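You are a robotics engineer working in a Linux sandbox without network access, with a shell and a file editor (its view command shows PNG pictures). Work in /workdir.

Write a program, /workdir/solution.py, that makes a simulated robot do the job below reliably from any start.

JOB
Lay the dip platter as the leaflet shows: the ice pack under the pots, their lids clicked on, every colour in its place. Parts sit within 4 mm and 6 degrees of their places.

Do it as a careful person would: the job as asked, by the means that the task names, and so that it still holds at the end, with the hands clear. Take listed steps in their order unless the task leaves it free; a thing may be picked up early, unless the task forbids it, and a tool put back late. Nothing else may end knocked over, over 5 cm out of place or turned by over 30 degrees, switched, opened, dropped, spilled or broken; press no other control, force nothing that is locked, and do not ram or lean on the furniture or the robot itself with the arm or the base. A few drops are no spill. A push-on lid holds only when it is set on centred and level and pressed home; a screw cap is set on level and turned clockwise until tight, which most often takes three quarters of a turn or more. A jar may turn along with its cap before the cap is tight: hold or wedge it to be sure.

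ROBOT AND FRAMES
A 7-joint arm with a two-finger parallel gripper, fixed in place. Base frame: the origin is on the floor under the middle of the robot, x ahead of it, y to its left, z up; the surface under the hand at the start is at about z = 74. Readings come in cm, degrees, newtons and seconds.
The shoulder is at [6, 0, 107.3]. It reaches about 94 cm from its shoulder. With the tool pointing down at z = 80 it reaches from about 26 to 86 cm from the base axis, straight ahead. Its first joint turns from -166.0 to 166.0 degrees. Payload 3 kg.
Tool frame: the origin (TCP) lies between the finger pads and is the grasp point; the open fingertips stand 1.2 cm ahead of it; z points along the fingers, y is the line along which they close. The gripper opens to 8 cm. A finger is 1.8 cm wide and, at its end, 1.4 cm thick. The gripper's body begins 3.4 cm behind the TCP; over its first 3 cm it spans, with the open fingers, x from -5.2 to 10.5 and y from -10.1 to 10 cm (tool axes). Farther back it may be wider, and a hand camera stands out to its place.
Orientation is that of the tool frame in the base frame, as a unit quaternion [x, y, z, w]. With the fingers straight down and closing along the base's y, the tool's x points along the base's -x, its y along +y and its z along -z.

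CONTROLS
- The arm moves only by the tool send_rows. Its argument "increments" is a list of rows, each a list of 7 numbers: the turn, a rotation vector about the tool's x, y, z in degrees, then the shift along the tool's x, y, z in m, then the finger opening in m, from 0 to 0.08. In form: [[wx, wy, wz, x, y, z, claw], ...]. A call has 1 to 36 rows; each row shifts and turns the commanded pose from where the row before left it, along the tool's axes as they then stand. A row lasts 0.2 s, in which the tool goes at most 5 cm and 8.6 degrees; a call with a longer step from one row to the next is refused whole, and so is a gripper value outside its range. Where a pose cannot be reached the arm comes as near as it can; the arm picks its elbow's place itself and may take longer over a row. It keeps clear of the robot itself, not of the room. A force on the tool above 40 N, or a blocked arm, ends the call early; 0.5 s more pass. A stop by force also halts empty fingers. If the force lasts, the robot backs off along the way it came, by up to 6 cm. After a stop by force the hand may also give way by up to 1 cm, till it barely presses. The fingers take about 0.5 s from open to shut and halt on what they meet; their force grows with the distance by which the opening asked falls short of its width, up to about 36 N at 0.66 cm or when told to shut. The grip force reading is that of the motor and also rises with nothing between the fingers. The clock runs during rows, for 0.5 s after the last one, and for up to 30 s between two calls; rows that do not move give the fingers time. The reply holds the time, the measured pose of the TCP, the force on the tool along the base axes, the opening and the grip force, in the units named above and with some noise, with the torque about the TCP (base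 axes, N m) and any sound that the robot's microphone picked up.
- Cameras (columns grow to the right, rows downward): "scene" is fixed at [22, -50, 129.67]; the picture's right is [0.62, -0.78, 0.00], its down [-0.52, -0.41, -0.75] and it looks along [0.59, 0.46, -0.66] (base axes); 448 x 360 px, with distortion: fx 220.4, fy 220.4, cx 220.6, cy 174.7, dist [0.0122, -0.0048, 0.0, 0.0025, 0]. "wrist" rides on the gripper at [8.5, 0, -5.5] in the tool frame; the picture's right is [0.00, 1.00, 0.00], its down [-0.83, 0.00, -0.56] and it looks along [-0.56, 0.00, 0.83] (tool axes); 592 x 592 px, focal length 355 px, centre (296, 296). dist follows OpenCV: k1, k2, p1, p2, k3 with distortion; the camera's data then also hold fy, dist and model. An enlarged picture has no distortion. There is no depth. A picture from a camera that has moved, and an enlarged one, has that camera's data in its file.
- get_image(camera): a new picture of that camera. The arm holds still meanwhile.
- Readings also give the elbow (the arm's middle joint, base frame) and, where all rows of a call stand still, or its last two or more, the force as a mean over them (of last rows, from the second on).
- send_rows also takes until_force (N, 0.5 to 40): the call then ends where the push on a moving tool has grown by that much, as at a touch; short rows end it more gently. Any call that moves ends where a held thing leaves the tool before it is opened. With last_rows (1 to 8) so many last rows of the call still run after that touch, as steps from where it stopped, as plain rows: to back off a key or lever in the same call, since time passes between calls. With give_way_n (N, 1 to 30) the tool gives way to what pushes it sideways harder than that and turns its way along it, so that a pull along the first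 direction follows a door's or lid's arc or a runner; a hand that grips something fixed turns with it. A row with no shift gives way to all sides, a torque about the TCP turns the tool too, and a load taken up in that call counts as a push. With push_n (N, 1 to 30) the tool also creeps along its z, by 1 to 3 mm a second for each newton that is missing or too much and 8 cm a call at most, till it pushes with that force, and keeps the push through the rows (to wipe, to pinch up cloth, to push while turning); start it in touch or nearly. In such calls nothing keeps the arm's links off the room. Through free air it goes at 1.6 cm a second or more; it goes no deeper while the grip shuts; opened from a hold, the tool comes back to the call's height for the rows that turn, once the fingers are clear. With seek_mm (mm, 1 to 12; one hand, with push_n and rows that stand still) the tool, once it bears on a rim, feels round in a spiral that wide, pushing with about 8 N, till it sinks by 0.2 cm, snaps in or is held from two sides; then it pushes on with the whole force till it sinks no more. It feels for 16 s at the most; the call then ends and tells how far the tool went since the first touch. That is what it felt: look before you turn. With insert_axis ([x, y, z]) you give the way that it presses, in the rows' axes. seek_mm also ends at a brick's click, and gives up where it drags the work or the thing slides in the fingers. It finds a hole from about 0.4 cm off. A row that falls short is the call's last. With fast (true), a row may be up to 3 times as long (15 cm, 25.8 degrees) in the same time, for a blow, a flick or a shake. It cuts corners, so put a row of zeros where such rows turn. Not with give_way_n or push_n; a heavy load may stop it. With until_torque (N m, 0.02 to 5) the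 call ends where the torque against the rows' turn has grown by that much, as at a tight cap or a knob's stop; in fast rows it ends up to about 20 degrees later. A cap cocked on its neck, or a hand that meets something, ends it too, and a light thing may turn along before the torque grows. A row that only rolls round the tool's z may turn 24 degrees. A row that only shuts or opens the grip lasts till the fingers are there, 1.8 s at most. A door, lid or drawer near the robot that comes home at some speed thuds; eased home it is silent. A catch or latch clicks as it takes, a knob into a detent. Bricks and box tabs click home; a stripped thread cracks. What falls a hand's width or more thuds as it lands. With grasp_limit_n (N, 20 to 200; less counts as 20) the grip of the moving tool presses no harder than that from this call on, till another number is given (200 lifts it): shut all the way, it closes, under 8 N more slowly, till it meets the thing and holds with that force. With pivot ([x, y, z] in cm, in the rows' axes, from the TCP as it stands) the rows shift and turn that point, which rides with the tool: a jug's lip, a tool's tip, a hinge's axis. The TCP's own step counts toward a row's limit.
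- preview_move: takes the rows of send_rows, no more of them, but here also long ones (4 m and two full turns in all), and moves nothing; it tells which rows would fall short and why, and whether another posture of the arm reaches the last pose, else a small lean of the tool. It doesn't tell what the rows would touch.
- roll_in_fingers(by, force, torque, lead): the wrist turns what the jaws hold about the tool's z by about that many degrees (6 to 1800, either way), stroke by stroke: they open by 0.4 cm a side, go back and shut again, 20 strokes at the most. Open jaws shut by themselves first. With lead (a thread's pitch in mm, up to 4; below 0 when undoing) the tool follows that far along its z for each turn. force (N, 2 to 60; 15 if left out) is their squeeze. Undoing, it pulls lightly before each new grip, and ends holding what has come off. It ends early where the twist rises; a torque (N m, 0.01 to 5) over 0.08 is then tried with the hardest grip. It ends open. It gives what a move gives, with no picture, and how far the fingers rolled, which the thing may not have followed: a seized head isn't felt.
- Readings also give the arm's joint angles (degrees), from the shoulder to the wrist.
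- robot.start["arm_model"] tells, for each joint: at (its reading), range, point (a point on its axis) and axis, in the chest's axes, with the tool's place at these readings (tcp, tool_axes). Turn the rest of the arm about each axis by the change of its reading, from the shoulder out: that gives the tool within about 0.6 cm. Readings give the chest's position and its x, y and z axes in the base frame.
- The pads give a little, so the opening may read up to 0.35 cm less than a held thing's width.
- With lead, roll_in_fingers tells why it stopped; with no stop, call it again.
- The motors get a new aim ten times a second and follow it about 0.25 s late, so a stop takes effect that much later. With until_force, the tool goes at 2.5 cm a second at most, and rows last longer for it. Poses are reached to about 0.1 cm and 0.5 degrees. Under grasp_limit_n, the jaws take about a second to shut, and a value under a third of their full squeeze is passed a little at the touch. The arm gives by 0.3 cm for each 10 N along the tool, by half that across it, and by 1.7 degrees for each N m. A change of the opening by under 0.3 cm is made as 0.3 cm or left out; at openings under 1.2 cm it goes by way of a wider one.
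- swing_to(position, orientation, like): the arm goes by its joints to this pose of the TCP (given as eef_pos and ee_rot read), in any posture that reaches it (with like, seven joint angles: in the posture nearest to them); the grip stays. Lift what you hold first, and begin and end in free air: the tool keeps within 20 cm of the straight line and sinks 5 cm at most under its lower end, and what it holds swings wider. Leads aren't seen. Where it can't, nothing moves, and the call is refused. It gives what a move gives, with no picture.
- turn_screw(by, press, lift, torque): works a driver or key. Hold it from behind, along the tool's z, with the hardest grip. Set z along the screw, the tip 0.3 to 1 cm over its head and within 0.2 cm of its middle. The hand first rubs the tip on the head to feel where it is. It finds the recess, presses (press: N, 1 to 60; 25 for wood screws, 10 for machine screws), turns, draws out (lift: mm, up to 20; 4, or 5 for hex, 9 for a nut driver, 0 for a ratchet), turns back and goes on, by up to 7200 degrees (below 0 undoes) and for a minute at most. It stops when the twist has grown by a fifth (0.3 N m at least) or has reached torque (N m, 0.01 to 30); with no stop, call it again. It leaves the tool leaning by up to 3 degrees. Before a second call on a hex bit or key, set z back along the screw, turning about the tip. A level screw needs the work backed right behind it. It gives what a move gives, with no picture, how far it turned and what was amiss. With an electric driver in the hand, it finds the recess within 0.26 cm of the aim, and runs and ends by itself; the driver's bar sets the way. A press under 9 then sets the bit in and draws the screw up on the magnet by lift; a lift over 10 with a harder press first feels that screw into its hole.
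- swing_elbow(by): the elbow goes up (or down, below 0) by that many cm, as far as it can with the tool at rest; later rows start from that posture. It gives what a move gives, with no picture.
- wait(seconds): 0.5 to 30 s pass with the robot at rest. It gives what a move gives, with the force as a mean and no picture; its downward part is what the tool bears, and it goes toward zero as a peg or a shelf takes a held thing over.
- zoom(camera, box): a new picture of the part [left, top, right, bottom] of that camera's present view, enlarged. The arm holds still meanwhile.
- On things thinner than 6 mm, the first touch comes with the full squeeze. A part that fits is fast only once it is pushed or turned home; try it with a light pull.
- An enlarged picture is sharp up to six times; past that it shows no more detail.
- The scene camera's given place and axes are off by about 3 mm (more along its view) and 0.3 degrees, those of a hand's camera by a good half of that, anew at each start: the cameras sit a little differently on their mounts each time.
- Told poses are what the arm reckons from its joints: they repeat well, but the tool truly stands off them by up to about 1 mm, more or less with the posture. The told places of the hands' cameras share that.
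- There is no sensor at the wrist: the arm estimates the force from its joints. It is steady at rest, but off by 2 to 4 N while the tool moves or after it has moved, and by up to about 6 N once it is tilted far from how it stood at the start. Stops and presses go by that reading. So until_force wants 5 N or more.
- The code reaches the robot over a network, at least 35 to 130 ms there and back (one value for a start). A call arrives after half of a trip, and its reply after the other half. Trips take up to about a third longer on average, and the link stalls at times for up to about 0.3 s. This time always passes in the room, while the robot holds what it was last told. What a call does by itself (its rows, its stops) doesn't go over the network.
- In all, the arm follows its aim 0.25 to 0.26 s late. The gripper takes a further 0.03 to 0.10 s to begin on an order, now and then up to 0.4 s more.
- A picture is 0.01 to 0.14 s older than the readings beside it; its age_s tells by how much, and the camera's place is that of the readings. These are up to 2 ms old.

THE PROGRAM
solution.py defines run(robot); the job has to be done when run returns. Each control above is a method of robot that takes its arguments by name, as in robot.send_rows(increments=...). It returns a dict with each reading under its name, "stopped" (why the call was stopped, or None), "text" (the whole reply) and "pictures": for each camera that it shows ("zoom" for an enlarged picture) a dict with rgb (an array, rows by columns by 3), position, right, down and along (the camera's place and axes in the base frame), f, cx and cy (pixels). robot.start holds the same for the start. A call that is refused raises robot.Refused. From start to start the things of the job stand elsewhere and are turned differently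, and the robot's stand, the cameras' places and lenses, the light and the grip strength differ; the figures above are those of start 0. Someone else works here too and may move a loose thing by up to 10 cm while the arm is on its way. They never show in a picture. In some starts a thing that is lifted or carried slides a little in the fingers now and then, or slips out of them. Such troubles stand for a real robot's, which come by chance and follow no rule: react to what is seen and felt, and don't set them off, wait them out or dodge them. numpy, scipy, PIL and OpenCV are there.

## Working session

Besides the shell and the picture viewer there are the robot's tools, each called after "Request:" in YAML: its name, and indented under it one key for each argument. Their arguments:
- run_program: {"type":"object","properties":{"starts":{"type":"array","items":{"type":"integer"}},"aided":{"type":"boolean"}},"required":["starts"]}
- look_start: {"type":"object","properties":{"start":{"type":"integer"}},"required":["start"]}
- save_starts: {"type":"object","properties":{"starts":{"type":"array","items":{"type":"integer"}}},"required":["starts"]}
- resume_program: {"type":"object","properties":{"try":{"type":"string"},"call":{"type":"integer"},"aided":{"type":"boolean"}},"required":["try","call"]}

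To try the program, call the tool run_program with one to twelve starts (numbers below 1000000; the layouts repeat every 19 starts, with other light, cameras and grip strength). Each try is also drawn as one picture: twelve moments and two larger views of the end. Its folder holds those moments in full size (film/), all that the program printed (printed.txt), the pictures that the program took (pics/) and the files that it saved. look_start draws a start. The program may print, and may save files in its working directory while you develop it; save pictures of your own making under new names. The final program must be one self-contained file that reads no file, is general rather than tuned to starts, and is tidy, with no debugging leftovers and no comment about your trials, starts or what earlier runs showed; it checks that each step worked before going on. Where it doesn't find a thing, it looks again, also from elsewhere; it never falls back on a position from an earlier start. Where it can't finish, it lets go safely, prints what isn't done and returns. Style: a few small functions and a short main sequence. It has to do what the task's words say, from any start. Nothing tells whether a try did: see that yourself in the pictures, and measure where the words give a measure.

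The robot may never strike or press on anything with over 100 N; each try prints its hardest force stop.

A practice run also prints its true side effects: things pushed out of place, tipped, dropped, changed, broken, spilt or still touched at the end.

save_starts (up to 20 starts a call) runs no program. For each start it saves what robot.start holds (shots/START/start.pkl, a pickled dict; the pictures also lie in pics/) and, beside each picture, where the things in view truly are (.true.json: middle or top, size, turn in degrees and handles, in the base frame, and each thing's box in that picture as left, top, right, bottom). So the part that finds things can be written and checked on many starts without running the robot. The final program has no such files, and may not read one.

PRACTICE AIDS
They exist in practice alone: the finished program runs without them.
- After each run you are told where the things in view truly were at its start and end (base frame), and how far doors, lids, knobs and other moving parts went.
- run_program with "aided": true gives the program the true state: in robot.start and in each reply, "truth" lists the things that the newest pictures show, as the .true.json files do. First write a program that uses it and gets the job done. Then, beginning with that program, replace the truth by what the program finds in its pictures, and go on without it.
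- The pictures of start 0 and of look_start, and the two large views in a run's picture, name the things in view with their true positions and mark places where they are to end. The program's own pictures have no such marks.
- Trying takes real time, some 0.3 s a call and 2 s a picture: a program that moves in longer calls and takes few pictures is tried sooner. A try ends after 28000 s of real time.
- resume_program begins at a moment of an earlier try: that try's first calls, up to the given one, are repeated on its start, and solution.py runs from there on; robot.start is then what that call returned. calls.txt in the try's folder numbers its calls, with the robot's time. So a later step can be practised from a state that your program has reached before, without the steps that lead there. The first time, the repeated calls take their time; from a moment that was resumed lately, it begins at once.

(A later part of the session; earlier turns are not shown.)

```bash
cd /workdir && cat src/00_head.py src/10_geometry.py src/20_models.py src/25_things.py
```

```text
"""Lays the dip platter in the order and the colours that its leaflet shows."""
from collections import namedtuple
from contextlib import suppress
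from copy import copy
from dataclasses import dataclass, field
from functools import cached_property, lru_cache
from itertools import permutations, product

import cv2
import numpy as np
from numpy.linalg import inv, norm
from scipy.spatial.transform import Rotation


# ---------------------------------------------------------------- poses (4 x 4, cm, degrees)

EX, EY, EZ = np.eye(3)
DOWN = np.diag([-1.0, 1.0, -1.0])


def pose(place=(0, 0, 0), axes=np.eye(3)):
    return np.block([[axes, np.reshape(place, (3, 1))], [np.zeros(3), 1.0]])


def turn(vector):
    return Rotation.from_rotvec(np.radians(vector)).as_matrix()


def flat(x=0.0, y=0.0, z=0.0, yaw=0.0):
    return pose((x, y, z), turn(yaw * EZ))


def carry(m, points):
    return np.asarray(points, float) @ m[:3, :3].T + m[:3, 3]


def shifted(m, by):
    return pose(m[:3, 3] + by, m[:3, :3])


def nudged(m, step):
    """The pose shifted by step[:3] and turned about its origin by the rotation vector step[3:]."""
    return pose(m[:3, 3] + step[:3], turn(step[3:]) @ m[:3, :3])


def between(a, b):
    """The step that nudges pose a to pose b."""
    return np.append(b[:3, 3] - a[:3, 3], np.degrees(Rotation.from_matrix(b[:3, :3] @ a[:3, :3].T).as_rotvec()))


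def gap(a, b):
    """How far two poses are apart, in cm and in degrees."""
    return norm(between(a, b).reshape(2, 3), axis=1)


def yaw_of(m):
    return np.degrees(np.arctan2(m[1, 0] - m[0, 1], m[0, 0] + m[1, 1]))


def unit(v):
    return v / np.maximum(norm(v, axis=-1, keepdims=True), 1e-9)


def dot(a, b):
    return np.einsum("...i,...i", a, b)


def circle(count, start=0.0):
    angles = np.radians(start + np.arange(count) * 360 / count)
    return np.column_stack([np.cos(angles), np.sin(angles), 0 * angles])


def grid(a, b, counts):
    return np.stack(np.meshgrid(*map(np.linspace, a, b, counts)), -1).reshape(-1, 3)


def shell(a, b, spacing):
    """Points all over the faces of a block."""
    counts = (np.abs(np.subtract(b, a)) / spacing + 2).astype(int)
    return np.vstack([grid(a, b, np.where(axis, 2, counts)) for axis in np.eye(3)])


# ---------------------------------------------------------------- wire models

class Shape:
    """A thing's edges and colours as they show in a picture, and the solids that it fills."""

    def __init__(self, grain=0.2, plain=False):
        self.grain, self.plain = grain, plain      # plain: of one colour right up to its outline
        self.edges = np.zeros((0, 14))        # point, way, two face normals, rounding, shows as a crease
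        self.skin = np.zeros((0, 7))          # point, normal, colour
        self.surface = np.zeros((0, 3))
        self.boxes, self.drums = [], []

    def add_edges(self, points, ways, face_a, face_b, rounding=0.0, crease=True):
        columns = np.broadcast_arrays(points, ways, face_a, face_b)
        self.edges = np.vstack([self.edges, np.hstack([*columns, np.tile([rounding, crease], (len(points), 1))])])
        return self

    def line(self, a, b, face_a=EZ, face_b=EZ, rounding=0.0, spacing=0.5, crease=True):
        way = np.subtract(b, a)
        count = max(2, int(norm(way) / spacing + 0.4))
        points = a + np.outer((np.arange(count) + 1) / (count + 1), way)
        return self.add_edges(points - rounding * (face_a + face_b), unit(way), face_a, face_b, rounding, crease)

    def ring(self, centre, radius, up=1, out=1):
        radial = circle(max(16, int(14 * radius)))
        return self.add_edges(centre + radius * radial, np.cross(EZ, radial), up * EZ, out * radial)

    def box(self, a, b, edges="", rounding=0.0, spacing=0.5):
        """A block between two corners; edges names those that show: t(op), u(pright), b(ottom)."""
        low, high = np.minimum(a, b), np.maximum(a, b)
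        self.boxes.append((low + 0.3 * rounding, high - 0.3 * rounding))
        self.surface = np.vstack([self.surface, shell(low, high, self.grain)])
        for (way, u, v), s, t in product([(EX, EY, EZ), (EY, EX, EZ), (EZ, EX, EY)], (-1, 1), (-1, 1)):
            if ("u" if way[2] else "t" if t > 0 else "b") in edges:
                start = np.where(s * u + t * v > 0, high, low)
                self.line(start, start + way * (high - low), s * u, t * v, rounding, spacing)
        return self

    def drum(self, x, y, low, high, radius, shows=True):
        self.drums.append((x, y, low, high, radius))
        out, arc, z = shell((0, 0, low), (radius, 2 * np.pi * radius, high), self.grain).T
        self.surface = np.vstack([self.surface, np.c_[x + out * np.cos(arc / radius), y + out * np.sin(arc / radius), z]])
        for u, v in product((-EX, EX), (-EY, EY)) if shows else ():
            corner = (x, y, 0) + radius * (u + v)
            self.line(corner + low * EZ, corner + high * EZ, u, v, radius, 0.35, crease=False)
        return self

    def paint(self, colour, points, normals=(0, 0, 0)):
        columns = np.broadcast_arrays(points, normals)
        self.skin = np.vstack([self.skin, np.hstack([*columns, np.full((len(points), 1), list(COLOURS).index(colour))])])
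        return self

    @cached_property
    def halo(self):
        """Points around the shape, painted like it."""
        corners = grid(self.surface.min(0) - 1.2, self.surface.max(0) + 1.2, (2, 2, 2))
        return np.column_stack([corners, 0 * corners, np.full(8, self.skin[0, 6])])

    def outline(self, eye, chosen=slice(None)):
        """Points on the edges as seen from eye (or from many), the edges' ways, which of them show,
        and for those that bound the thing, the way out of it."""
        points, ways, face_a, face_b, rounding, crease = np.hsplit(self.edges[chosen], [3, 6, 9, 12, 13])
        sight = eye[..., None, :] - points
        see_a, see_b = dot(sight, face_a) > 0, dot(sight, face_b) > 0
        across = np.cross(ways, sight)
        near = np.minimum(rounding / norm(across, axis=-1, keepdims=True), 1)
        across = unit(across)
        tangent = across * np.sign(dot(across, face_a + face_b))[..., None] * np.sqrt(1 - near ** 2)
        bulge = np.where((see_a & see_b)[..., None], unit(face_a + face_b), tangent + near * np.cross(across, ways))
        rim = see_a ^ see_b
        return points + rounding * bulge, ways, rim | (see_a & (crease[:, 0] > 0)), tangent * rim[..., None]

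    def hides(self, eye, points, margin):
        """Which points lie behind the solids, grown by margin."""
        sight = eye - points + 1e-9
        hidden = np.zeros(len(points), bool)
        for low, high in self.boxes:
            a, b = (low - margin - points) / sight, (high + margin - points) / sight
            hidden |= np.maximum(np.minimum(a, b).max(1), 0) < np.minimum(np.maximum(a, b).min(1), 1)
        for x, y, low, high, radius in self.drums:
            a, b = (low - margin - points[:, 2]) / sight[:, 2], (high + margin - points[:, 2]) / sight[:, 2]
            first, last = np.maximum(np.minimum(a, b), 0), np.minimum(np.maximum(a, b), 1)
            off, way = points[:, :2] - (x, y), sight[:, :2]
            nearest = np.clip(-dot(off, way) / dot(way, way), first, last)
            hidden |= (first < last) & (norm(off + nearest[:, None] * way, axis=1) < radius + margin)
        return hidden


# ---------------------------------------------------------------- what the things look like

COLOURS = {  # hue, how far off it may be, least and most saturation, least brightness
    "slate": (205, 180, 0.0, 0.22, 60), "wood": (34, 9, 0.28, 0.8, 50), "white": (0, 180, 0.0, 0.16, 165),
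    "clear": (0, 180, 0.0, 0.25, 165), "sky": (202, 12, 0.33, 1.0, 150), "blue": (226, 17, 0.22, 1.0, 30),
    "green": (138, 22, 0.22, 1.0, 30), "red": (1, 11, 0.4, 1.0, 50), "cream": (48, 22, 0.07, 0.32, 170),
    "herb": (73, 14, 0.17, 0.45, 120), "salmon": (22, 8, 0.38, 0.68, 150), "orange": (20, 6, 0.5, 1.0, 65),
    "lime": (98, 32, 0.22, 0.8, 40), "ivory": (42, 38, 0.03, 0.27, 95), "yellow": (52, 10, 0.38, 1.0, 130),
    "beige": (28, 14, 0.1, 0.46, 70),
}
FINGER_GREY = np.array([146, 141, 135])
SLOTS = 5.28 * (np.arange(4) - 1.5)
SOCKETS, RACKS, RAILS = [(0.5, -42), (8, -42)], list(product((-11.6, -7.6), (24, 37))), (18.5, 42.4)    # stands on the boards
DRAWING, DRAWING_SCALE = np.array([4.7, -10.15, 0]), 0.35       # the view from above on the leaflet


@lru_cache(None)
def fingers_shape(opening):
    """The fingers, in the tool's frame."""
    shape = Shape(0.3)
    steps = [(0, 1.47, 1.2, 0.1), (0, 1.62, 0.1, -0.5), (0.7, 2.05, -0.5, -1.3), (0.9, 2.4, -1.3, -1.9), (0.9, 2.75, -1.9, -3.4)]
    for side, (inner, outer, a, b) in product((-1, 1), steps):
        shape.box((-0.92, side * (opening / 2 + inner), a), (0.92, side * (opening / 2 + outer), b))
    return shape


@lru_cache(None)
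def palm_shape():
    """The gripper's body, the camera, the wrist and all places where the forearm's end may be, in the tool's frame."""
    shape = Shape(0.8).box((-2.3, -10.1, -3.4), (2.3, 10.1, -10)).drum(0, 0, -16, -9, 5.5, False)
    shape.surface = np.vstack([shape.surface, *(radius * circle(60) - back * EZ for radius, back in [(9.5, 15.2), (13.4, 16.8), (15, 20.7)])])
    return shape.box((0, -2, -4.7), (10.9, 2, -9)).box((-5.2, -3.2, -5), (0, 3.2, -9))


def finger_edges(opening):
    shape = Shape()
    pad_top, pad_far, pad_inner, pad_tip = (0.88, 0.92, -0.53), (-0.9, 0.82, -0.515), (-0.96, 0.02, -0.45), (0.75, 0.97, 1.09)
    tip, heel, bend = (0.755, 1.447, 1.07), (0.70, 1.635, -0.435), (0.95, 2.54, -2.17)
    lines = [(pad_top, pad_far), (pad_far, pad_inner), (pad_top, pad_tip), (tip, heel), (heel, bend),
             (pad_far, (-0.85, 1.53, -1.9)), (tip, (0.75, 0.2, 1.09))]
    for side, ends in product((-1, 1), lines):
        a, b = (np.add(ends, (0, opening / 2, 0)) * (1, side, 1))
        shape.line(a, b, EX, EX, spacing=0.15)
    return shape


def boards_shape():
    shape = Shape()
    for side in (-1, 1):
        a, b = np.array([(-13.9, 16.63 * side, 0), (11.8, 44.33 * side, 0.8)])
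        shape.box(a, b).box(a, b - 0.08 * EZ, "t", spacing=1.2).paint("slate", grid(a + (1, side, 0.8), b - (1, side, 0), (4, 3, 1)))
    for x, y in SOCKETS:
        shape.drum(x, y, 0.8, 3.0, 1.1, False)
    for y in RAILS:
        shape.box((4.1, y - 0.5, 0.8), (10.8, y + 0.5, 1.8))
    for (x, y), side, end in product(RACKS, (-1, 1), (-1, 1)):
        shape.box((x + 0.3 * side, y + 3.0 * end, 0.8), (x + 0.6 * side, y + 3.8 * end, 1.5))
    return shape.paint("wood", grid((-16.5, -42, 0), (-16.5, 42, 0), (1, 10, 1))).paint("wood", grid((-8, -12, 0), (8, 12, 0), (3, 2, 1)))


def leaflet_shape():
    """The sheet: x runs up it, z stands out of it."""
    shape = Shape().box((0, -21.3, -0.2), (30.1, 21.3, 0), "t", spacing=1.2)
    corners = DRAWING + DRAWING_SCALE * np.array([(-10, -14, 0), (-10, 14, 0), (10, 14, 0), (10, -14, 0)])
    for a, b in zip(corners, np.roll(corners, 1, 0)):
        shape.line(a, b)
    return shape.paint("white", grid((0.5, -20, 0), (29, 20, 0), (2, 8, 1))).paint("white", grid((3, -2, 0), (7, 2, 0), (2, 2, 1)))


def platter_shape():
    shape = Shape().box((-10, -14, 0), (10, 14, 0.75)).paint("wood", grid((-9.6, -13.6, 2), (9.6, 13.6, 2), (2, 6, 1)))
    for x, high in (-10, 2.4), (0, 4.8), (9.2, 4.8):
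        shape.box((x, -14, 0), (x + 0.8, 14, high), "t", 0.1)
    for side in (-1, 1):
        shape.box((-9.2, 13.2 * side, 0), (0, 14 * side, 2.4), "t", 0.1).box((0.8, 13.2 * side, 0), (9.2, 14 * side, 4.8), "t", 0.1)
        shape.box((0.8, 11.3 * side, 0), (9.2, 13.2 * side, 3.95)).line((0.8, 11.3 * side, 4), (9.2, 11.3 * side, 4), EZ, -side * EY, 0.1)
        for x in 0.8, 8.1:
            shape.box((x, 7 * side, 0), (x + 1.1, 11.3 * side, 1.6), "t", 0.05)
        for x, y in product((-9.2, -0.6), SLOTS):
            shape.box((x, y + 0.38 * side, 0.8), (x + 0.6, y + 0.62 * side, 2.4), "t", spacing=0.25)
    return shape


def ice_shape():
    return Shape(plain=True).box((-2.77, -10.97, 0), (2.77, 10.97, 1.77), "tub", 0.3).paint("sky", grid((-2, -10, 0.9), (2, 10, 0.9), (2, 8, 1)))


def holder_shape():
    shape = Shape().box((-4.05, -13.05, 0), (4.05, 13.05, 0.45), "t").paint("white", grid((-3.3, -12, 0.4), (3.3, 12, 0.4), (2, 8, 1)))
    for y in -8.8, 0, 8.8:
        shape.ring((0, y, 0.45), 2.53, out=-1)
    for y in -4.4, 4.4:
        shape.drum(0, y, 0.45, 2.8, 0.9).ring((0, y, 2.8), 0.9)
    return shape


def pot_shape(colour, dip):
    shape = Shape().drum(0, 0, 0, 5.15, 2.38).ring(5.12 * EZ, 2.38).ring(5.12 * EZ, 2.13, out=-1).ring(0.08 * EZ, 2.36, up=-1)
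    return shape.paint(colour, 2.3 * circle(12) + 3.8 * EZ, circle(12)).paint(dip, 0.9 * circle(5) + 4.6 * EZ, EZ)


def lid_shape():
    shape = Shape().drum(0, 0, 0, 1.35, 2.74).ring(1.3 * EZ, 2.74).ring(0.93 * EZ, 2.74).ring(0.1 * EZ, 2.73, up=-1)
    return shape.paint("clear", 2 * circle(10) + EZ)


def spoon_shape():
    """It stands on its handle; the hollow of the bowl faces against x."""
    shape = Shape().drum(0, 0, 0.1, 7.85, 0.44).ring(0.1 * EZ, 0.44, up=-1).paint("wood", grid((0, 0, 3), (0, 0, 10.5), (1, 1, 10)))
    hoops = [size * circle(20)[:, [2, 0, 1]] * (1, 1.22, 1.76) + (x, 0, 9.44) for x, size in [(-0.33, 1), (-0.04, 0.95), (0.34, 0.5), (0.35, 0)]]
    before = -EX
    for hoop, behind in zip(hoops, hoops[1:]):
        ways = np.roll(hoop, -1, 0) - hoop
        faces = unit(np.cross(ways, behind - hoop))
        for share in 0.25, 0.75:
            shape.add_edges(hoop + share * ways, unit(ways), before, faces, crease=hoop is hoops[0])
            shape.add_edges(hoop + share * (behind - hoop), unit(behind - hoop), np.roll(faces, 1, 0), faces, crease=False)
        before = faces
    return shape.box((-0.28, -0.8, 8.2), (-0.05, 0.8, 10.6)).box((-0.05, -0.45, 8.7), (0.3, 0.45, 10.1)).box((-0.28, -0.35, 7.75), (-0.05, 0.35, 11.1))


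def divider_shape():
    shape = Shape().box((-0.2, -4.45, 0), (0.2, 4.45, 2.8), "tub", 0.04)
    for end, (z, face) in product((-EY, EY), [(0, -EZ), (2.8, EZ)]):
        shape.line(4.45 * end + (-0.12, 0, z), 4.45 * end + (0.12, 0, z), end, face, 0.04, 0.04)
    for face in -EX, EX:
        shape.paint("white", grid((0, -4.1, 0.1), (0, 4.1, 2.7), (1, 6, 3)) + 0.1 * face, face)
    return shape.paint("white", grid((0, -4.1, 0), (0, 4.1, 2.8), (1, 4, 2)), np.tile([-EZ, EZ], (4, 1)))


def bundle_shape(colour):
    shape = Shape(plain=True).box((-3.5, -1.7, 1.25), (3.5, 1.7, 2.2), rounding=0.2).box((-3.5, -1.15, 0.3), (3.5, 1.15, 3.15))
    middle, radial = 1.72 * EZ, circle(20)[:, [2, 0, 1]]
    for u, v in product((-EY, EY), (-EZ, EZ)):
        corner = middle + 1.72 * (u + v)
        shape.line(corner - 3.5 * EX, corner + 3.5 * EX, u, v, 1.72, 0.35, crease=False)
    for x, face in (-3.5, -EX), (3.5, EX), (-0.06, radial), (0, radial), (0.06, radial):       # the ends and the band
        shape.add_edges(middle + 1.72 * radial + x * EX, np.cross(EX, radial), radial, face)
    return shape.paint(colour, grid((-2.9, -0.9, 1.72), (2.9, 0.9, 1.72), (6, 2, 1)))


# ---------------------------------------------------------------- how the things lie and are held

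HALF_TURNS, ALL_TURNS = [flat(), flat(yaw=180)], [flat(yaw=yaw) for yaw in range(0, 360, 15)]

# A point between the pads, the line they close along, the width there, the drawback, and how much deeper one pad has to reach.
Grip = namedtuple("Grip", "core line width drawback offset", defaults=[0.0])


@dataclass(eq=False)
class Kind:
    grips: tuple = ()
    twins: tuple = (flat(),)    # the turns that leave it as it was
    rests: tuple = (flat(),)    # how it can lie on level ground
    stands: tuple = (flat(),)   # how it may be put down there
    seats: tuple = ()           # where the boards have a stand for it
    ends: tuple = ()            # where the fingertips can bear on it, if not on its middle
    wobble: float = 8.0         # how far it may lean where it is found, in degrees
    short: float = 0.45         # how far short of its place it may be let go
    sag: float = 1.7            # how far it may slide down in the fingers without leaving them
    room: float = None          # how far off its place it may lie, if that place does not hold it
    drop: float = 0.0           # how far it has to slide in by itself, where the fingers can't follow
    squeeze: float = 32.0       # how hard it is gripped, in newtons
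    rolls: bool = False         # about its x
    clicks: bool = False
    from_front: bool = False    # whether it is carried low along the platter's front, not over the pots
    feels: bool = False         # whether it can feel its way in by sliding over the rim
    peg: bool = False           # whether it goes into a narrow hole with a long end, which may swing in the fingers


@dataclass(eq=False)
class Thing:
    name: str
    shape: Shape
    pose: np.ndarray = None
    kind: Kind = Kind(wobble=0)
    base: object = None       # what it belongs in or on,
    place: np.ndarray = None  # and where
    laid: bool = False        # whether it is home there
    pressed: bool = False     # whether it was pressed since it was last put down
    fitting: list = field(default_factory=list)     # the parts that belong in or on it
    detours: int = 0          # how often it was put down elsewhere
    nudges: int = 0           # how often it was drawn towards its place
    strokes: int = 0          # how often it was drawn aside
    misses: list = field(default_factory=list)      # the grasps that failed
    doubts: list = field(default_factory=list)      # where it was thought to be when something went wrong

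    @property
    def goal(self):
        return self.base.pose @ self.place

    @property
    def riders(self):
        return [part for part in self.fitting if part.laid]

    def move_to(self, at):
        for rider in self.riders:
            rider.move_to(at @ inv(self.pose) @ rider.pose)
        self.pose = at


def make_parts():
    """The parts by their sort; their places are given by the leaflet."""
    ice = Kind([Grip((0, 0, z), EX, 5.55, z) for z in (0.8, 1.0)], HALF_TURNS, room=0.29, drop=4.0)
    holder = Kind([Grip((0, 4.4, z), way, 1.8, z) for z in (1.4, 1.9) for way in circle(12)[:6]], HALF_TURNS)
    pot = Kind([Grip((0, 0, z), EX, 4.8, z) for z in (3.8, 4.4)], ALL_TURNS, [flat(), pose(2.4 * EZ, turn(90 * EY))],
               [flat(), *(pose(0.62 * EZ, turn(lean * EX)) for lean in (-15, 15))], short=1.0, feels=True)
    lid = Kind([Grip((0, 0, z), EX, 5.5, 4 * z) for z in (0.75, 1.0, 1.25)], ALL_TURNS, short=0.6, clicks=True)
    lying = [pose((0, -5.6, 0.45), turn(-lean * EX) @ turn(side * EZ)) for lean, side in product((90, 76), (90, -90))]
    handle = [Grip((0, 0, z), way, 0.88, 7 + abs(z - 5) / 2) for z in (1.0, 3.0, 5.0, 6.5) for way in circle(16)[:8]]
    turning = [Grip((0, 0, z), turn(skew * EX) @ EY, abs(skew) / 15, 60) for z, skew in product((1.8, 5.8), (-55, -30, 30, 55))]
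    spoon = Kind([Grip((0, 0, 7.7), EX, 0.88, 0), Grip((0, 0, 8.9), EX, 0.7, 4), Grip((0, 0, 9.4), EY, 2.4, 6), *handle, *turning],
                 rests=[flat(), *lying[:2]], stands=lying, seats=[flat(x, y, 0.8) for x, y in SOCKETS],
                 ends=[9.4 * EZ, 1.8 * EZ], short=1.0, sag=2.8, peg=True, from_front=True)
    flips = HALF_TURNS + [pose(2.8 * EZ, turn(180 * axis)) for axis in (EX, EY)]
    ways_up = [flat(), pose(4.45 * EZ, turn(-90 * EX) @ turn(180 * EZ)), pose((-1.4, 0, 0.2), turn(90 * EY))]
    faces = [Grip((0, y, z), EX, 0.4, 2 * (y + z)) for y, z in [(0, 1.4), (0, 2.2), (1.5, 1.9), (3.3, 1.9)]]
    sides = [Grip((0, y, 1.4), turn(skew * EY) @ EZ, 2.8, 8 + abs(skew) / 4, abs(skew) / 41)
             for y, skew in product((0, 2.5), (0, 12, 16, 20, -12, -16, -20)) if y or skew >= 0]
    divider = Kind(faces + sides, flips, ways_up, ways_up[:2], [flat(x, y, 0.8) for x, y in RACKS], short=0.9, room=0.36)
    flanks = [Grip((x, 0, z), turn(skew * EX) @ EY, 3.35, 5 * z + 3 * x + abs(skew) / 2) for x, z, skew in product((0, 2.2), (1.4, 2.0), (0, -20, 20))]
    bundle = Kind([*flanks, Grip((0, 0, 1.8), EX, 7.0, 32), Grip((0, 0, 3.5), EY, 2.3, 36)],
                  HALF_TURNS, wobble=4, room=0.29, drop=2.7, squeeze=20, rolls=True)
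    vegetables = {"carrot": "orange", "cucumber": "lime", "pepper": "red", "radish": "ivory", "corn": "yellow"}
    dips = {"green": "herb", "blue": "cream", "red": "salmon"}
    return {
        "ice": [Thing("ice pack", ice_shape(), kind=ice)],
        "holder": [Thing("pot holder", holder_shape(), kind=holder)],
        "pots": [Thing(f"{colour} pot", pot_shape(colour, dip), kind=pot) for colour, dip in dips.items()],
        "lids": [Thing("lid", lid_shape(), kind=lid) for _ in range(3)],
        "spoons": [Thing("spoon", spoon_shape(), kind=spoon) for _ in range(2)],
        "dividers": [Thing("divider", divider_shape(), kind=divider) for _ in range(4)],
        "bundles": [Thing(f"{name} bundle", bundle_shape(colour), kind=bundle) for name, colour in vegetables.items()],
    }
```

```bash
cd /workdir && cat src/30_vision.py src/40_world.py
```

```text
# ---------------------------------------------------------------- pictures

RANDOM = np.random.default_rng(0)
MODEL_ERROR = 0.06      # how true the models' edges are, in cm


def camera_of(picture):
    return pose(picture["position"], np.column_stack([picture[key] for key in ("right", "down", "along")]))


class View:
    """A picture of the hand's camera, with the camera's pose and the hand that shows in it."""

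    def __init__(self, picture, camera, tool, opening, gain=1):
        self.rgb, self.glare = cv2.GaussianBlur(picture["rgb"] * np.float32(gain), (0, 0), 0.8), 255 * np.float32(np.min(gain))
        self.focal, self.centre = picture["f"], np.array([picture["cx"], picture["cy"]]) - 0.5
        self.camera, self.hand = camera, Thing("hand", fingers_shape(round(opening, 1)), tool)
        self.fresh = np.ones(self.rgb.shape[:2], bool)      # where edges are not accounted for

    def project(self, points):
        local = carry(inv(self.camera), points)
        return self.centre + self.focal * local[..., :2] / np.maximum(local[..., 2:], 0.01)

    def read(self, image, pixels):
        """The image's values at these pixels; zero outside it."""
        u, v = np.moveaxis(np.clip(pixels + 0.5, 0, np.array(image.shape[1::-1]) - 1).astype(int), -1, 0)
        return image[v, u]

    def hidden(self, points, things, margin=0.12):
        hidden = np.zeros(len(points), bool)
        for thing in things:
            back = inv(thing.pose)
            hidden |= thing.shape.hides(carry(back, self.camera[:3, 3]), carry(back, points), margin)
        return hidden

    def since(self, before, ground):
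        """The same view with what an earlier one from that place shows too blanked out: its edges, its wood and its white."""
        square = self.camera[:3, 3] + self.camera[:3, 2] * (ground - self.camera[2, 3]) / self.camera[2, 2] + 8 * circle(4)
        warp = cv2.getPerspectiveTransform(np.float32(before.project(square)), np.float32(self.project(square)))
        old, seen = (cv2.warpPerspective(image, warp, self.free.shape[::-1]) for image in (before.detail, np.uint8(before.free)))
        high, low = cv2.dilate(old, np.ones((5, 5))), cv2.erode(old, np.ones((5, 5)))
        differs = (np.maximum(self.detail - high, low - self.detail) - 0.1 * (high - low)).max(2) > 0.02
        new = (cv2.blur(np.float32(differs), (7, 7)) > 0.12) | (seen == 0)
        view = copy(self)
        view.fresh = new | ((high - low).max(2) < 0.05)
        view.colours = self.colours & (new[..., None] | [name not in ("wood", "white", "beige") for name in COLOURS])
        return view

    def without(self, known, covered):
        """The same view with the edges of the known things and what is behind them blanked out, and the covered things wholly."""
        fresh, depth = np.uint8(self.fresh), np.full((148, 148), 1000.0)
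        for thing in known:
            points, ways, _, _ = edges_in_view(self, thing, [])
            cv2.polylines(fresh, self.project(points[:, None] + 0.5 * np.stack([ways, -ways], 1)).round().astype(np.int32), False, 0, 4)
            points = carry(thing.pose, thing.shape.surface[::2])
            cells = np.clip(self.project(points) * 148 / self.free.shape[::-1], 0, 147).astype(int)
            np.minimum.at(depth, (cells[:, 1], cells[:, 0]), norm(points - self.camera[:3, 3], axis=1))
        free = self.free.astype(np.uint8)
        for thing in covered:
            points = carry(thing.pose, thing.shape.surface[::7])
            points = points[carry(inv(self.camera), points)[:, 2] > 2]
            if len(points):
                cv2.fillConvexPoly(free, cv2.convexHull(self.project(points).astype(np.int32)), 0)
        view = copy(self)
        view.free, view.fresh, view.grain, view.colours = free > 0, fresh > 0, self.grain * fresh, self.colours
        view.depth = free * cv2.resize(cv2.morphologyEx(depth, cv2.MORPH_OPEN, np.ones((3, 3))), free.shape[::-1], interpolation=cv2.INTER_NEAREST)
        return view

    @cached_property
    def free(self):
        """Where the picture shows something other than the fingers."""
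        size = self.rgb.shape[1::-1]
        pixels = grid((0, 0, 1), (size[0], size[1], 1), (148, 148, 1))
        far = carry(self.camera, 30 * (pixels - (*self.centre, 0)) / (self.focal, self.focal, 1))
        free = np.pad(~self.hidden(far, [self.hand]).reshape(148, 148)[1:-1, 1:-1], 1)
        return cv2.resize(free.astype(np.uint8), size, interpolation=cv2.INTER_NEAREST) > 0

    @cached_property
    def depth(self):
        """How far one sees at each pixel, at the most."""
        return 1000.0 * self.free

    @cached_property
    def detail(self):
        """The picture without light and shade."""
        shaded = np.log(self.rgb + 10)
        return shaded - cv2.GaussianBlur(shaded, (0, 0), 4)

    @cached_property
    def grain(self):
        """The way of the edges around each pixel, as a complex number of twice its angle."""
        slope = (cv2.Sobel(self.rgb, -1, 0, 1) - 1j * cv2.Sobel(self.rgb, -1, 1, 0)) / 8
        square = (slope ** 2).sum(2)
        real, imaginary, power = (cv2.GaussianBlur(part, (0, 0), 2.0) for part in (square.real, square.imag, (abs(slope) ** 2).sum(2)))
        return (real + 1j * imaginary) / (power + 15)

    @cached_property
    def colours(self):
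        """For each pixel and each of COLOURS, whether the pixel has it."""
        hue, saturation, value = np.split(cv2.cvtColor(np.minimum(self.rgb, self.glare), cv2.COLOR_RGB2HSV), 3, axis=2)
        saturation += 0.25 * (saturation > 0.15) * (np.median(self.rgb, 2, keepdims=True) > self.glare)      # glare washes colours out
        hue -= 6 * (saturation > 0.6) * (self.rgb[..., :1] > 0.98 * self.glare)                             # and turns orange yellowish
        middle, wide, least, most, dark = np.array(list(COLOURS.values()), np.float32).T
        return (abs((hue - middle + 180) % 360 - 180) <= wide) & (least <= saturation) & (saturation <= most) & (value >= dark)


def colour_share(skin, poses, views):
    """For each pose, the share of the skin that shows in its own colour."""
    points, normals, colour = np.hsplit(skin, [3, 6])
    good, seen = 0, 0.2 * len(points)
    tinted = (colour[:, 0] == list(COLOURS).index("white")) & (abs(poses[:, 2, :3] @ normals.T) < 0.7 * norm(normals, axis=1))
    for view in views:
        eyes = np.einsum("ni,nij->nj", view.camera[:3, 3] - poses[:, :3, 3], poses[:, :3, :3])
        pixels = view.project(points @ poses[:, :3, :3].transpose(0, 2, 1) + poses[:, None, :3, 3])
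        shows = (view.read(view.depth, pixels) > norm(eyes[:, None] - points, axis=2) - 1.5) & (eyes @ normals.T >= dot(points, normals))
        colours = view.read(view.colours, pixels)
        matches = colours[:, np.arange(len(points)), colour[:, 0].astype(int)] | tinted & colours[..., -1]
        good, seen = good + (shows & matches).sum(1), seen + shows.sum(1)
    return good / seen


def edge_share(shape, poses, views):
    """For each pose, how well the pictures' edges run along the shape's."""
    chosen = np.linspace(0, len(shape.edges) - 1, 110).astype(int)
    good, seen = 0, 15
    for view in views:
        eyes = np.einsum("ni,nij->nj", view.camera[:3, 3] - poses[:, :3, 3], poses[:, :3, :3])
        points, ways, shows, _ = shape.outline(eyes, chosen)
        pixels, ahead = (view.project(p @ poses[:, :3, :3].transpose(0, 2, 1) + poses[:, None, :3, 3]) for p in (points, points + 0.05 * ways))
        shows &= view.read(view.depth, pixels) > norm(eyes[:, None] - points, axis=2) - 1.5
        way = unit(ahead - pixels) @ (1, -1j)
        good, seen = good + (shows * (view.read(view.grain, pixels) * way ** 2).real).sum(1), seen + shows.sum(1)
    return good / seen


def scatter(poses, spread, count):
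    """So many poses strewn around the given ones."""
    poses = np.array(poses)[np.arange(count) % len(poses)]
    steps = RANDOM.normal(size=(count, 6)) * spread
    poses[:, :3, 3] += steps[:, :3]
    poses[:, :3, :3] = turn(steps[:, 3:]) @ poses[:, :3, :3]
    return poses


def likely_poses(shape, guesses, views, spread, relief=None):
    """Climbs from the best of many guessed poses to the few that suit the pictures best; they rest on the relief."""
    def resting(poses):
        if relief:
            poses[:, 2, 3] += relief.rise(poses, feelers)[:, 0]
        return poses

    def contrast(poses):
        likely = relief.covers(poses @ middle) * np.interp((poses @ middle)[:, 2, 3] - relief.ground, (4, 9), (1, 0.5)) if relief else 1
        return likely * colour_share(shape.skin, poses, views) * (1 - 0.6 * colour_share(shape.halo, poses, views))

    def merit(poses):
        return contrast(poses) * (0.3 + edge_share(shape, poses, views))

    middle, feelers = pose(shape.surface.mean(0)), RANDOM.choice(shape.surface, 70)
    shares = np.concatenate([contrast(resting(part)) for part in np.array_split(guesses, len(guesses) // 5000 + 1)])
    poses = guesses[np.argsort(-shares)[:min(12000, 1500 + (shares > 0.6 * shares.max()).sum())]]
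    merits = np.concatenate([merit(part) for part in np.array_split(poses, 4)])
    for keep, scale in (200, 1.0), (120, 0.8), (80, 0.6), (60, 0.4), (50, 0.3), (40, 0.2):
        best = np.argsort(-merits)[:keep]
        tried = np.concatenate([poses[best], resting(scatter(poses[best] @ middle, scale * spread, 9 * keep) @ inv(middle))])
        merits = merit(tried).reshape(10, keep)
        poses, merits = tried[merits.argmax(0) * keep + np.arange(keep)], merits.max(0)
    distinct = []
    for at in poses[np.argsort(-merits)]:
        if all(gap(at @ middle, other @ middle)[0] > 0.8 for other in distinct):
            distinct.append(at)
    return distinct[:5]


def edges_in_view(view, thing, others):
    """The thing's edge points that the view shows, their ways along and out, and their share of all that face it."""
    eye, axes = carry(inv(thing.pose), view.camera[:3, 3]), thing.pose[:3, :3]
    points, ways, facing, outward = thing.shape.outline(eye)
    facing &= ~thing.shape.hides(eye, points, -0.05)
    points = carry(thing.pose, points)
    shows = facing & (abs(view.project(points) / view.rgb.shape[1::-1] - 0.5) < 0.49).all(1)
    shows[shows] = ~view.hidden(points[shows], others) & view.read(view.fresh, view.project(points[shows]))
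    return points[shows], ways[shows] @ axes.T, outward[shows] @ axes.T, shows.sum() / max(facing.sum(), 1)


def edge_marks(view, thing, others, frame, reach):
    """For the thing's edge points in view: how a step in frame moves them across the edge (pixels),
    and the offsets and strengths of the nearby edges in the picture."""
    points, ways, outward, _ = edges_in_view(view, thing, others)
    if not len(points):
        return np.zeros((0, 14))
    pixels = view.project(points)
    along = unit(view.project(points + 0.01 * ways) - pixels)
    across = along[:, ::-1] * (1, -1)
    side = np.sign(dot(view.project(points + 0.01 * outward) - pixels, across))[:, None]
    by_shift = np.column_stack([dot(view.project(points + 0.01 * axis) - pixels, across) / 0.01 for axis in frame[:3, :3].T])
    by_turn = np.radians(np.cross(carry(inv(frame), points), by_shift))
    span = min(reach * norm(by_shift, axis=1).mean(), 40) + 3
    offsets = np.arange(-span, span, 0.34)
    strip = (pixels[:, None] + offsets[:, None] * across[:, None]).astype(np.float32)
    profile = sum(cv2.remap(view.rgb, strip + np.float32(k * along[:, None]), None, cv2.INTER_CUBIC, borderMode=cv2.BORDER_REPLICATE) for k in (-2, 0, 2)) / 3
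    slope = norm(profile[:, 4:] - profile[:, :-4], axis=2)
    peaks = (slope[:, 1:-1] * (slope[:, 1:-1] >= slope[:, 2:]) * (slope[:, 1:-1] > slope[:, :-2])) ** 2
    peaks *= view.read(view.fresh, strip[:, 3:-3]) / (peaks + 60)
    if thing.shape.plain:
        own = view.colours[..., int(thing.shape.skin[0, 6])]
        inside, outside = (view.read(own, strip[:, 3:-3] + k * (side * across)[:, None]) for k in (-2.5, 2.5))
        bounding = peaks * (inside & ~outside)
        peaks = np.where(bounding.max(1, keepdims=True) > 0.3, np.maximum(bounding, 0.15 * peaks), peaks)
    strongest = np.argsort(-peaks, axis=1)[:, :4]
    blur = np.maximum(MODEL_ERROR * norm(by_shift, axis=1, keepdims=True), 1)
    return np.hstack([np.hstack([by_shift, by_turn, offsets[3:-3][strongest]]) / blur, np.take_along_axis(peaks, strongest, 1)])


def best_step(marks, spread, so_far, starts, widest):
    """The step that lays most edge points on edges of the picture, and the share that then lie on one;
    in that share, few edges that run one way count as much as many that run another."""
    moves, offsets, strengths = np.hsplit(marks, [6, 10])
    steps = RANDOM.normal(size=(starts, 6)) * spread * np.linspace(0, 1, starts)[:, None]
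    for width in np.geomspace(widest, 1.0, 9):
        miss = offsets - (steps @ moves.T)[..., None]
        near = strengths * np.exp(-0.5 * (miss / width) ** 2)
        total = near.sum(2) + 0.1
        stiffness = (moves.T * (1 - 0.1 / total)[:, None]) @ moves + np.diag((2 * width / spread) ** 2)
        pull = ((near * miss).sum(2) / total) @ moves - (steps + so_far) * (2 * width / spread) ** 2
        steps += np.linalg.solve(stiffness, pull[..., None])[..., 0]
    best = np.argmax(np.log(total).sum(1) - 2 * (((steps + so_far) / spread) ** 2).sum(1))
    ways = unit(moves[:, :3])
    weights = dot(ways @ inv(ways.T @ ways + (4 + len(ways) / 12) * np.eye(3)), ways)
    return steps[best], near[best].max(1) @ weights / max(weights.sum(), 1.6)


def fit(thing, views, others, spread, frame=None):
    """The thing's pose near the present one that suits the pictures' edges best, and how well.
    spread is how far it may be off, in the axes of frame."""
    frame = pose(thing.pose[:3, 3]) if frame is None else frame
    spread, total = np.array(spread, float), np.zeros(6)
    moved = Thing(thing.name, thing.shape, thing.pose)
    reach = 2.5 * spread[:3].max() + 4 * np.radians(spread[3:].max())
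    for scale, starts, widest in (1, 120, 4.0), (0.25, 1, 2.0), (0.1, 1, 1.2):
        marks = np.vstack([edge_marks(view, moved, others + [view.hand] * (thing.name != "fingers"), frame, scale * reach) for view in views])
        if len(marks) < 8:
            return thing.pose, 0.0
        step, share = best_step(marks, spread, total, starts, widest)
        total += step
        moved.pose = frame @ nudged(pose(), total) @ inv(frame) @ thing.pose
    return moved.pose, share


# ---------------------------------------------------------------- what is known of the table

class Relief:
    """How high the things stand, as maps in which they are grown sideways by each of MARGINS."""
    MARGINS, CELL = (0, 0.1, 0.3, 0.6, 1.4), 0.1
    CORNER, SIZE = np.array([-50, -65]), np.array([900, 1300])

    def __init__(self, station, things):
        self.back, self.ground = inv(station), station[2, 3]
        points = carry(self.back, np.vstack([carry(thing.pose, thing.shape.surface) for thing in things]))
        heights = np.zeros(self.SIZE, np.float32)
        np.maximum.at(heights, self.cells(points), points[:, 2].astype(np.float32))
        heights = cv2.morphologyEx(heights, cv2.MORPH_CLOSE, np.ones((3, 3)))
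        brushes = [cv2.getStructuringElement(cv2.MORPH_ELLIPSE, (round(2 * margin / self.CELL) + 1,) * 2) for margin in self.MARGINS]
        self.maps = np.dstack([cv2.dilate(heights, brush) for brush in brushes])

    def cells(self, points):
        return tuple(np.moveaxis(np.clip((points[..., :2] - self.CORNER) / self.CELL + 0.5, 0, self.SIZE - 1).astype(int), -1, 0))

    def covers(self, poses):
        """Whether the poses are over the table."""
        return (abs((self.back @ poses)[..., :2, 3] - (-8, 0)) < (38, 46)).all(-1)

    def bears(self, at, points):
        """Whether the points, at this pose, have something close under them on all sides of their middle."""
        points = carry(self.back @ at, points)
        borne = points[self.maps[self.cells(points)][:, 2] > points[:, 2] - 0.5] - points.mean(0)
        return (borne @ circle(8).T).max(0, initial=-1).min() > 0

    def rise(self, poses, points):
        """How far each pose must rise for its points to clear everything, for each margin."""
        poses = (self.back @ poses).astype(np.float32)
        points = np.float32(points) @ poses[:, :3, :3].transpose(0, 2, 1) + poses[:, None, :3, 3]
        return (self.maps[self.cells(points)] - points[..., 2:]).max(1)


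def strewn(station, low, high, count, rest=flat()):
    """Guessed poses all over a region of the table."""
    poses = np.tile(rest, (count, 1, 1))
    poses[:, :3, :3] = turn(np.outer(RANDOM.uniform(0, 360, count), EZ)) @ poses[:, :3, :3]
    poses[:, :2, 3] += RANDOM.uniform(low, high, (count, 2))
    return station @ poses


def judged(thing, at, views, others, spread):
    """The fitted pose near at, and how surely the thing is there."""
    at, share = fit(Thing(thing.name, thing.shape, at), views, others, spread)
    return at, share * min(1, 0.5 + colour_share(thing.shape.skin, at[None], views)[0])


def best_pose(thing, guesses, views, others, relief=None):
    """The pose near any of the guesses that suits the pictures best, and how surely."""
    wobble = thing.kind.wobble
    found = []
    for at in likely_poses(thing.shape, guesses, views, np.array([1, 1, 0.4, wobble, wobble, 6]), relief):
        found.append(judged(thing, at, views, others, (0.6, 0.6, 0.3, 0.3 + wobble, 0.3 + wobble, 3)))
    return max(found, key=lambda pair: pair[1])


class Table:
    """The things on the table, where they were last seen."""
    SURE = 0.36

    def __init__(self):
        self.boards, self.platter = Thing("boards", boards_shape()), Thing("platter", platter_shape())
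        self.leaflet, self.parts = Thing("leaflet", leaflet_shape()), make_parts()
        self.loose = sum(self.parts.values(), [])
        self.things = [self.boards, self.platter, self.leaflet, *self.loose]
        self.first_views, self.first_finds = [], []     # how it all looked at the start

    def others(self, *without):
        return [thing for thing in self.things if thing.pose is not None and thing not in without]

    def relief(self, *without):
        return Relief(self.boards.pose, self.others(*without))

    def floor_under(self, points):
        """The height of the table, the board or the platter's floor there."""
        table, raised = self.boards.pose[2, 3], False
        for thing in [thing for thing in (self.boards, self.platter) if thing.pose is not None]:
            inside = carry(inv(thing.pose), np.atleast_2d(points) * (1, 1, 0) + (table + 0.4) * EZ)
            raised |= thing.shape.hides(inside, inside, 0)
        return table + 0.8 * raised

    def guesses(self, thing):
        """Lots of guessed poses, in a batch for each way that the thing can lie, each with what it may rest on."""
        station = self.boards.pose
        if thing is self.platter:
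            yield scatter([station], (5, 5, 0, 0, 0, 12), 5000), None
        elif thing is self.leaflet:
            yield scatter([station @ pose((15, 0, 0.1), turn(-60 * EY))], (4, 7, 0, 0, 0, 10), 5000), None
        else:
            middle, rests = pose(thing.shape.surface.mean(0)), thing.kind.rests
            overhanging = [part for part in self.parts["pots"] + self.parts["lids"] if part.laid]
            batches = [(rest, 0, []) for rest in rests] + [(rests[-1], 30, [])] + [(rests[-1], 12, overhanging)] * bool(overhanging)
            for rest, tumble, ignored in batches:
                poses = scatter(strewn(station, (-42, -46), (22, 46), 90000, rest @ middle), (0, 0, 0, tumble, tumble, 0), 90000)
                if thing.pose is not None:
                    poses[::2, :2, 3] = (thing.pose @ middle)[:2, 3] + RANDOM.normal(size=(45000, 2)) * RANDOM.choice((2.5, 7, 7), (45000, 1))
                yield poses @ inv(middle), self.relief(thing, *thing.riders, *ignored)

    def seats(self, thing):
        """The poses in which a stand holds the thing, and by how much it is turned there, as a peg may be once it has been handled."""
        free = thing.kind.peg and bool(thing.misses)
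        for seat in [self.boards.pose @ seat for seat in thing.kind.seats] + ([thing.goal] if free else []):
            known = thing.pose is not None and gap(thing.pose, seat)[0] < 1
            for turned in range(0, 360, 30) if free else [0]:
                yield flat(*seat[:3, 3], yaw_of(thing.pose if known else seat) + turned), turned

    def search(self, thing, views):
        """Looks for the thing in its stands and in its place, then all over these views."""
        def rank(find):
            at, sure = find
            tilt = gap(at, self.at_rest(thing, at)[0])[1]
            toppling = tilt > 15 and not ground.bears(at, thing.shape.surface)
            seated = sum(gap(at, self.boards.pose @ seat)[0] < 0.5 for seat in thing.kind.seats)
            return sure + 0.12 * (seated - toppling - sum(gap(at, doubt)[0] < 2 for doubt in thing.doubts)) - min(0.002 * tilt, 0.06)

        def news(view):
            for old in self.first_views:
                if thing in self.loose and (gap(old.camera, view.camera) < 2).all():
                    return view.since(old.without([], [find for find in self.first_finds if find.name == thing.name]), self.boards.pose[2, 3] + 1)
            return view

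        others, ground = self.others(thing, *thing.riders), self.relief(thing, *thing.riders)
        blanked = [news(view).without(others, [other for other in others if other is self.leaflet or other.name == thing.name]) for view in views]
        homes = [seat for seat, _ in self.seats(thing)] + ([thing.goal, thing.pose] if thing.base else [])
        found = [(at, sure + 0.05) for at, sure in (judged(thing, home, blanked, others, (0.3, 0.3, 0.1, 1, 1, 2)) for home in homes)]
        for guesses, relief in self.guesses(thing):
            if max(map(rank, found), default=0) < (0.8 if self.first_views else 0.55):
                found.append(best_pose(thing, guesses, blanked, others, relief))
        return any(self.settle(thing, at, views) for at, sure in sorted(found, key=rank, reverse=True) if sure > self.SURE + 0.1)

    def confirm(self, thing, views, spread=0.35, least=SURE):
        """Whether the thing is about where it was; refines its pose."""
        tilt = 1 + thing.kind.wobble / 2
        for start in [thing.pose, *(seat for seat, turned in self.seats(thing) if turned and gap(seat, thing.pose)[0] < 1)]:
            at, sure = judged(thing, start, views, self.others(thing), (spread, spread, spread, tilt, tilt, 8 * spread))
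            if sure > least:
                return self.settle(thing, at, views)
        return False

    def at_rest(self, thing, at):
        """The nearest pose in which the thing lies level on the ground, and the least height at which it may be as it is."""
        rest = max((rest @ twin for rest, twin in product(thing.kind.rests, thing.kind.twins)), key=lambda rest: at[2, :3] @ rest[2, :3])
        middle, points = pose(carry(at, thing.shape.surface.mean(0))), carry(at, thing.shape.surface[::5])
        floors = self.floor_under(points) if thing.kind.grips else np.full(len(points), self.boards.pose[2, 3])
        level = nudged(middle, np.r_[0, 0, 0, np.degrees(np.cross(at[:3, :3] @ rest[2, :3], EZ))]) @ inv(middle) @ at
        level[2, 3] = np.median(floors) + rest[2, 3]
        return level, at[2, 3] + (floors - points[:, 2]).max()

    def settle(self, thing, at, views):
        """Takes the thing to stand in its stand or lie level on what is under it, unless the pictures speak against that.
        False if it would hang in the air or be off the table."""
        middle = pose(thing.shape.surface.mean(0))
        sight = (views[-1].camera - at @ middle)[:3, 3]
        level, lowest = self.at_rest(thing, at)
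        options = [(shifted(at, sight / sight[2] * max(0, lowest - at[2, 3])), thing.kind.wobble / 3 + 0.1, 1.5, 0)]
        for height in [level[2, 3]] + ([thing.goal[2, 3]] if thing.base and gap(at, thing.goal)[0] < 4 else []):
            start = shifted(level, (height - level[2, 3]) * EZ)
            sink = ((start - at) @ middle)[2, 3]
            if gap(start, at)[1] < 14 and abs(sink) < 1.3:
                options.append((shifted(start, sight * (1, 1, 0) / sight[2] * sink), 0.01, 1.5, 0.12))
        lean, bonus = (0.01, 0.2) if not thing.misses else (1.0, 0.17) if thing.kind.peg else (0.01, 0.06)
        for seat, turned in self.seats(thing):
            if gap(seat @ middle, at @ middle)[0] < 2:
                options.append((seat, lean, 6, bonus - 0.04) if turned else (seat, lean, 0.3, bonus))
        others = self.others(thing)
        fitted = [(*judged(thing, start, views, others, (0.2, 0.2, 0.01 + lean / 20, lean, lean, yaw)), bonus) for start, lean, yaw, bonus in options]
        at = max(fitted, key=lambda option: option[1] + option[2])[0]
        if thing.kind.rolls:
            at = at @ middle @ pose(axes=turn(-np.degrees(np.arctan2(at[2, 1], at[2, 2])) * EX)) @ inv(middle)
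        relief = self.relief(thing)
        if not relief.covers(at @ middle) or relief.rise(at[None], thing.shape.surface[::5])[0, 2] < -0.8:
            return False
        thing.move_to(min((at @ twin for twin in thing.kind.twins), key=lambda at: gap(at, thing.goal)[1]) if thing.base else at)
        return True

    def refresh(self, views, but=None):
        """Brings the poses of the things that these views should show up to date; gives those that are gone."""
        gone = []
        for thing in self.others(self.boards, but):
            if max(edges_in_view(view, thing, [view.hand, *self.others(thing)])[-1] for view in views) > 0.4:
                if not (self.confirm(thing, views) or self.search(thing, views)):
                    gone.append(thing)
        return gone
```

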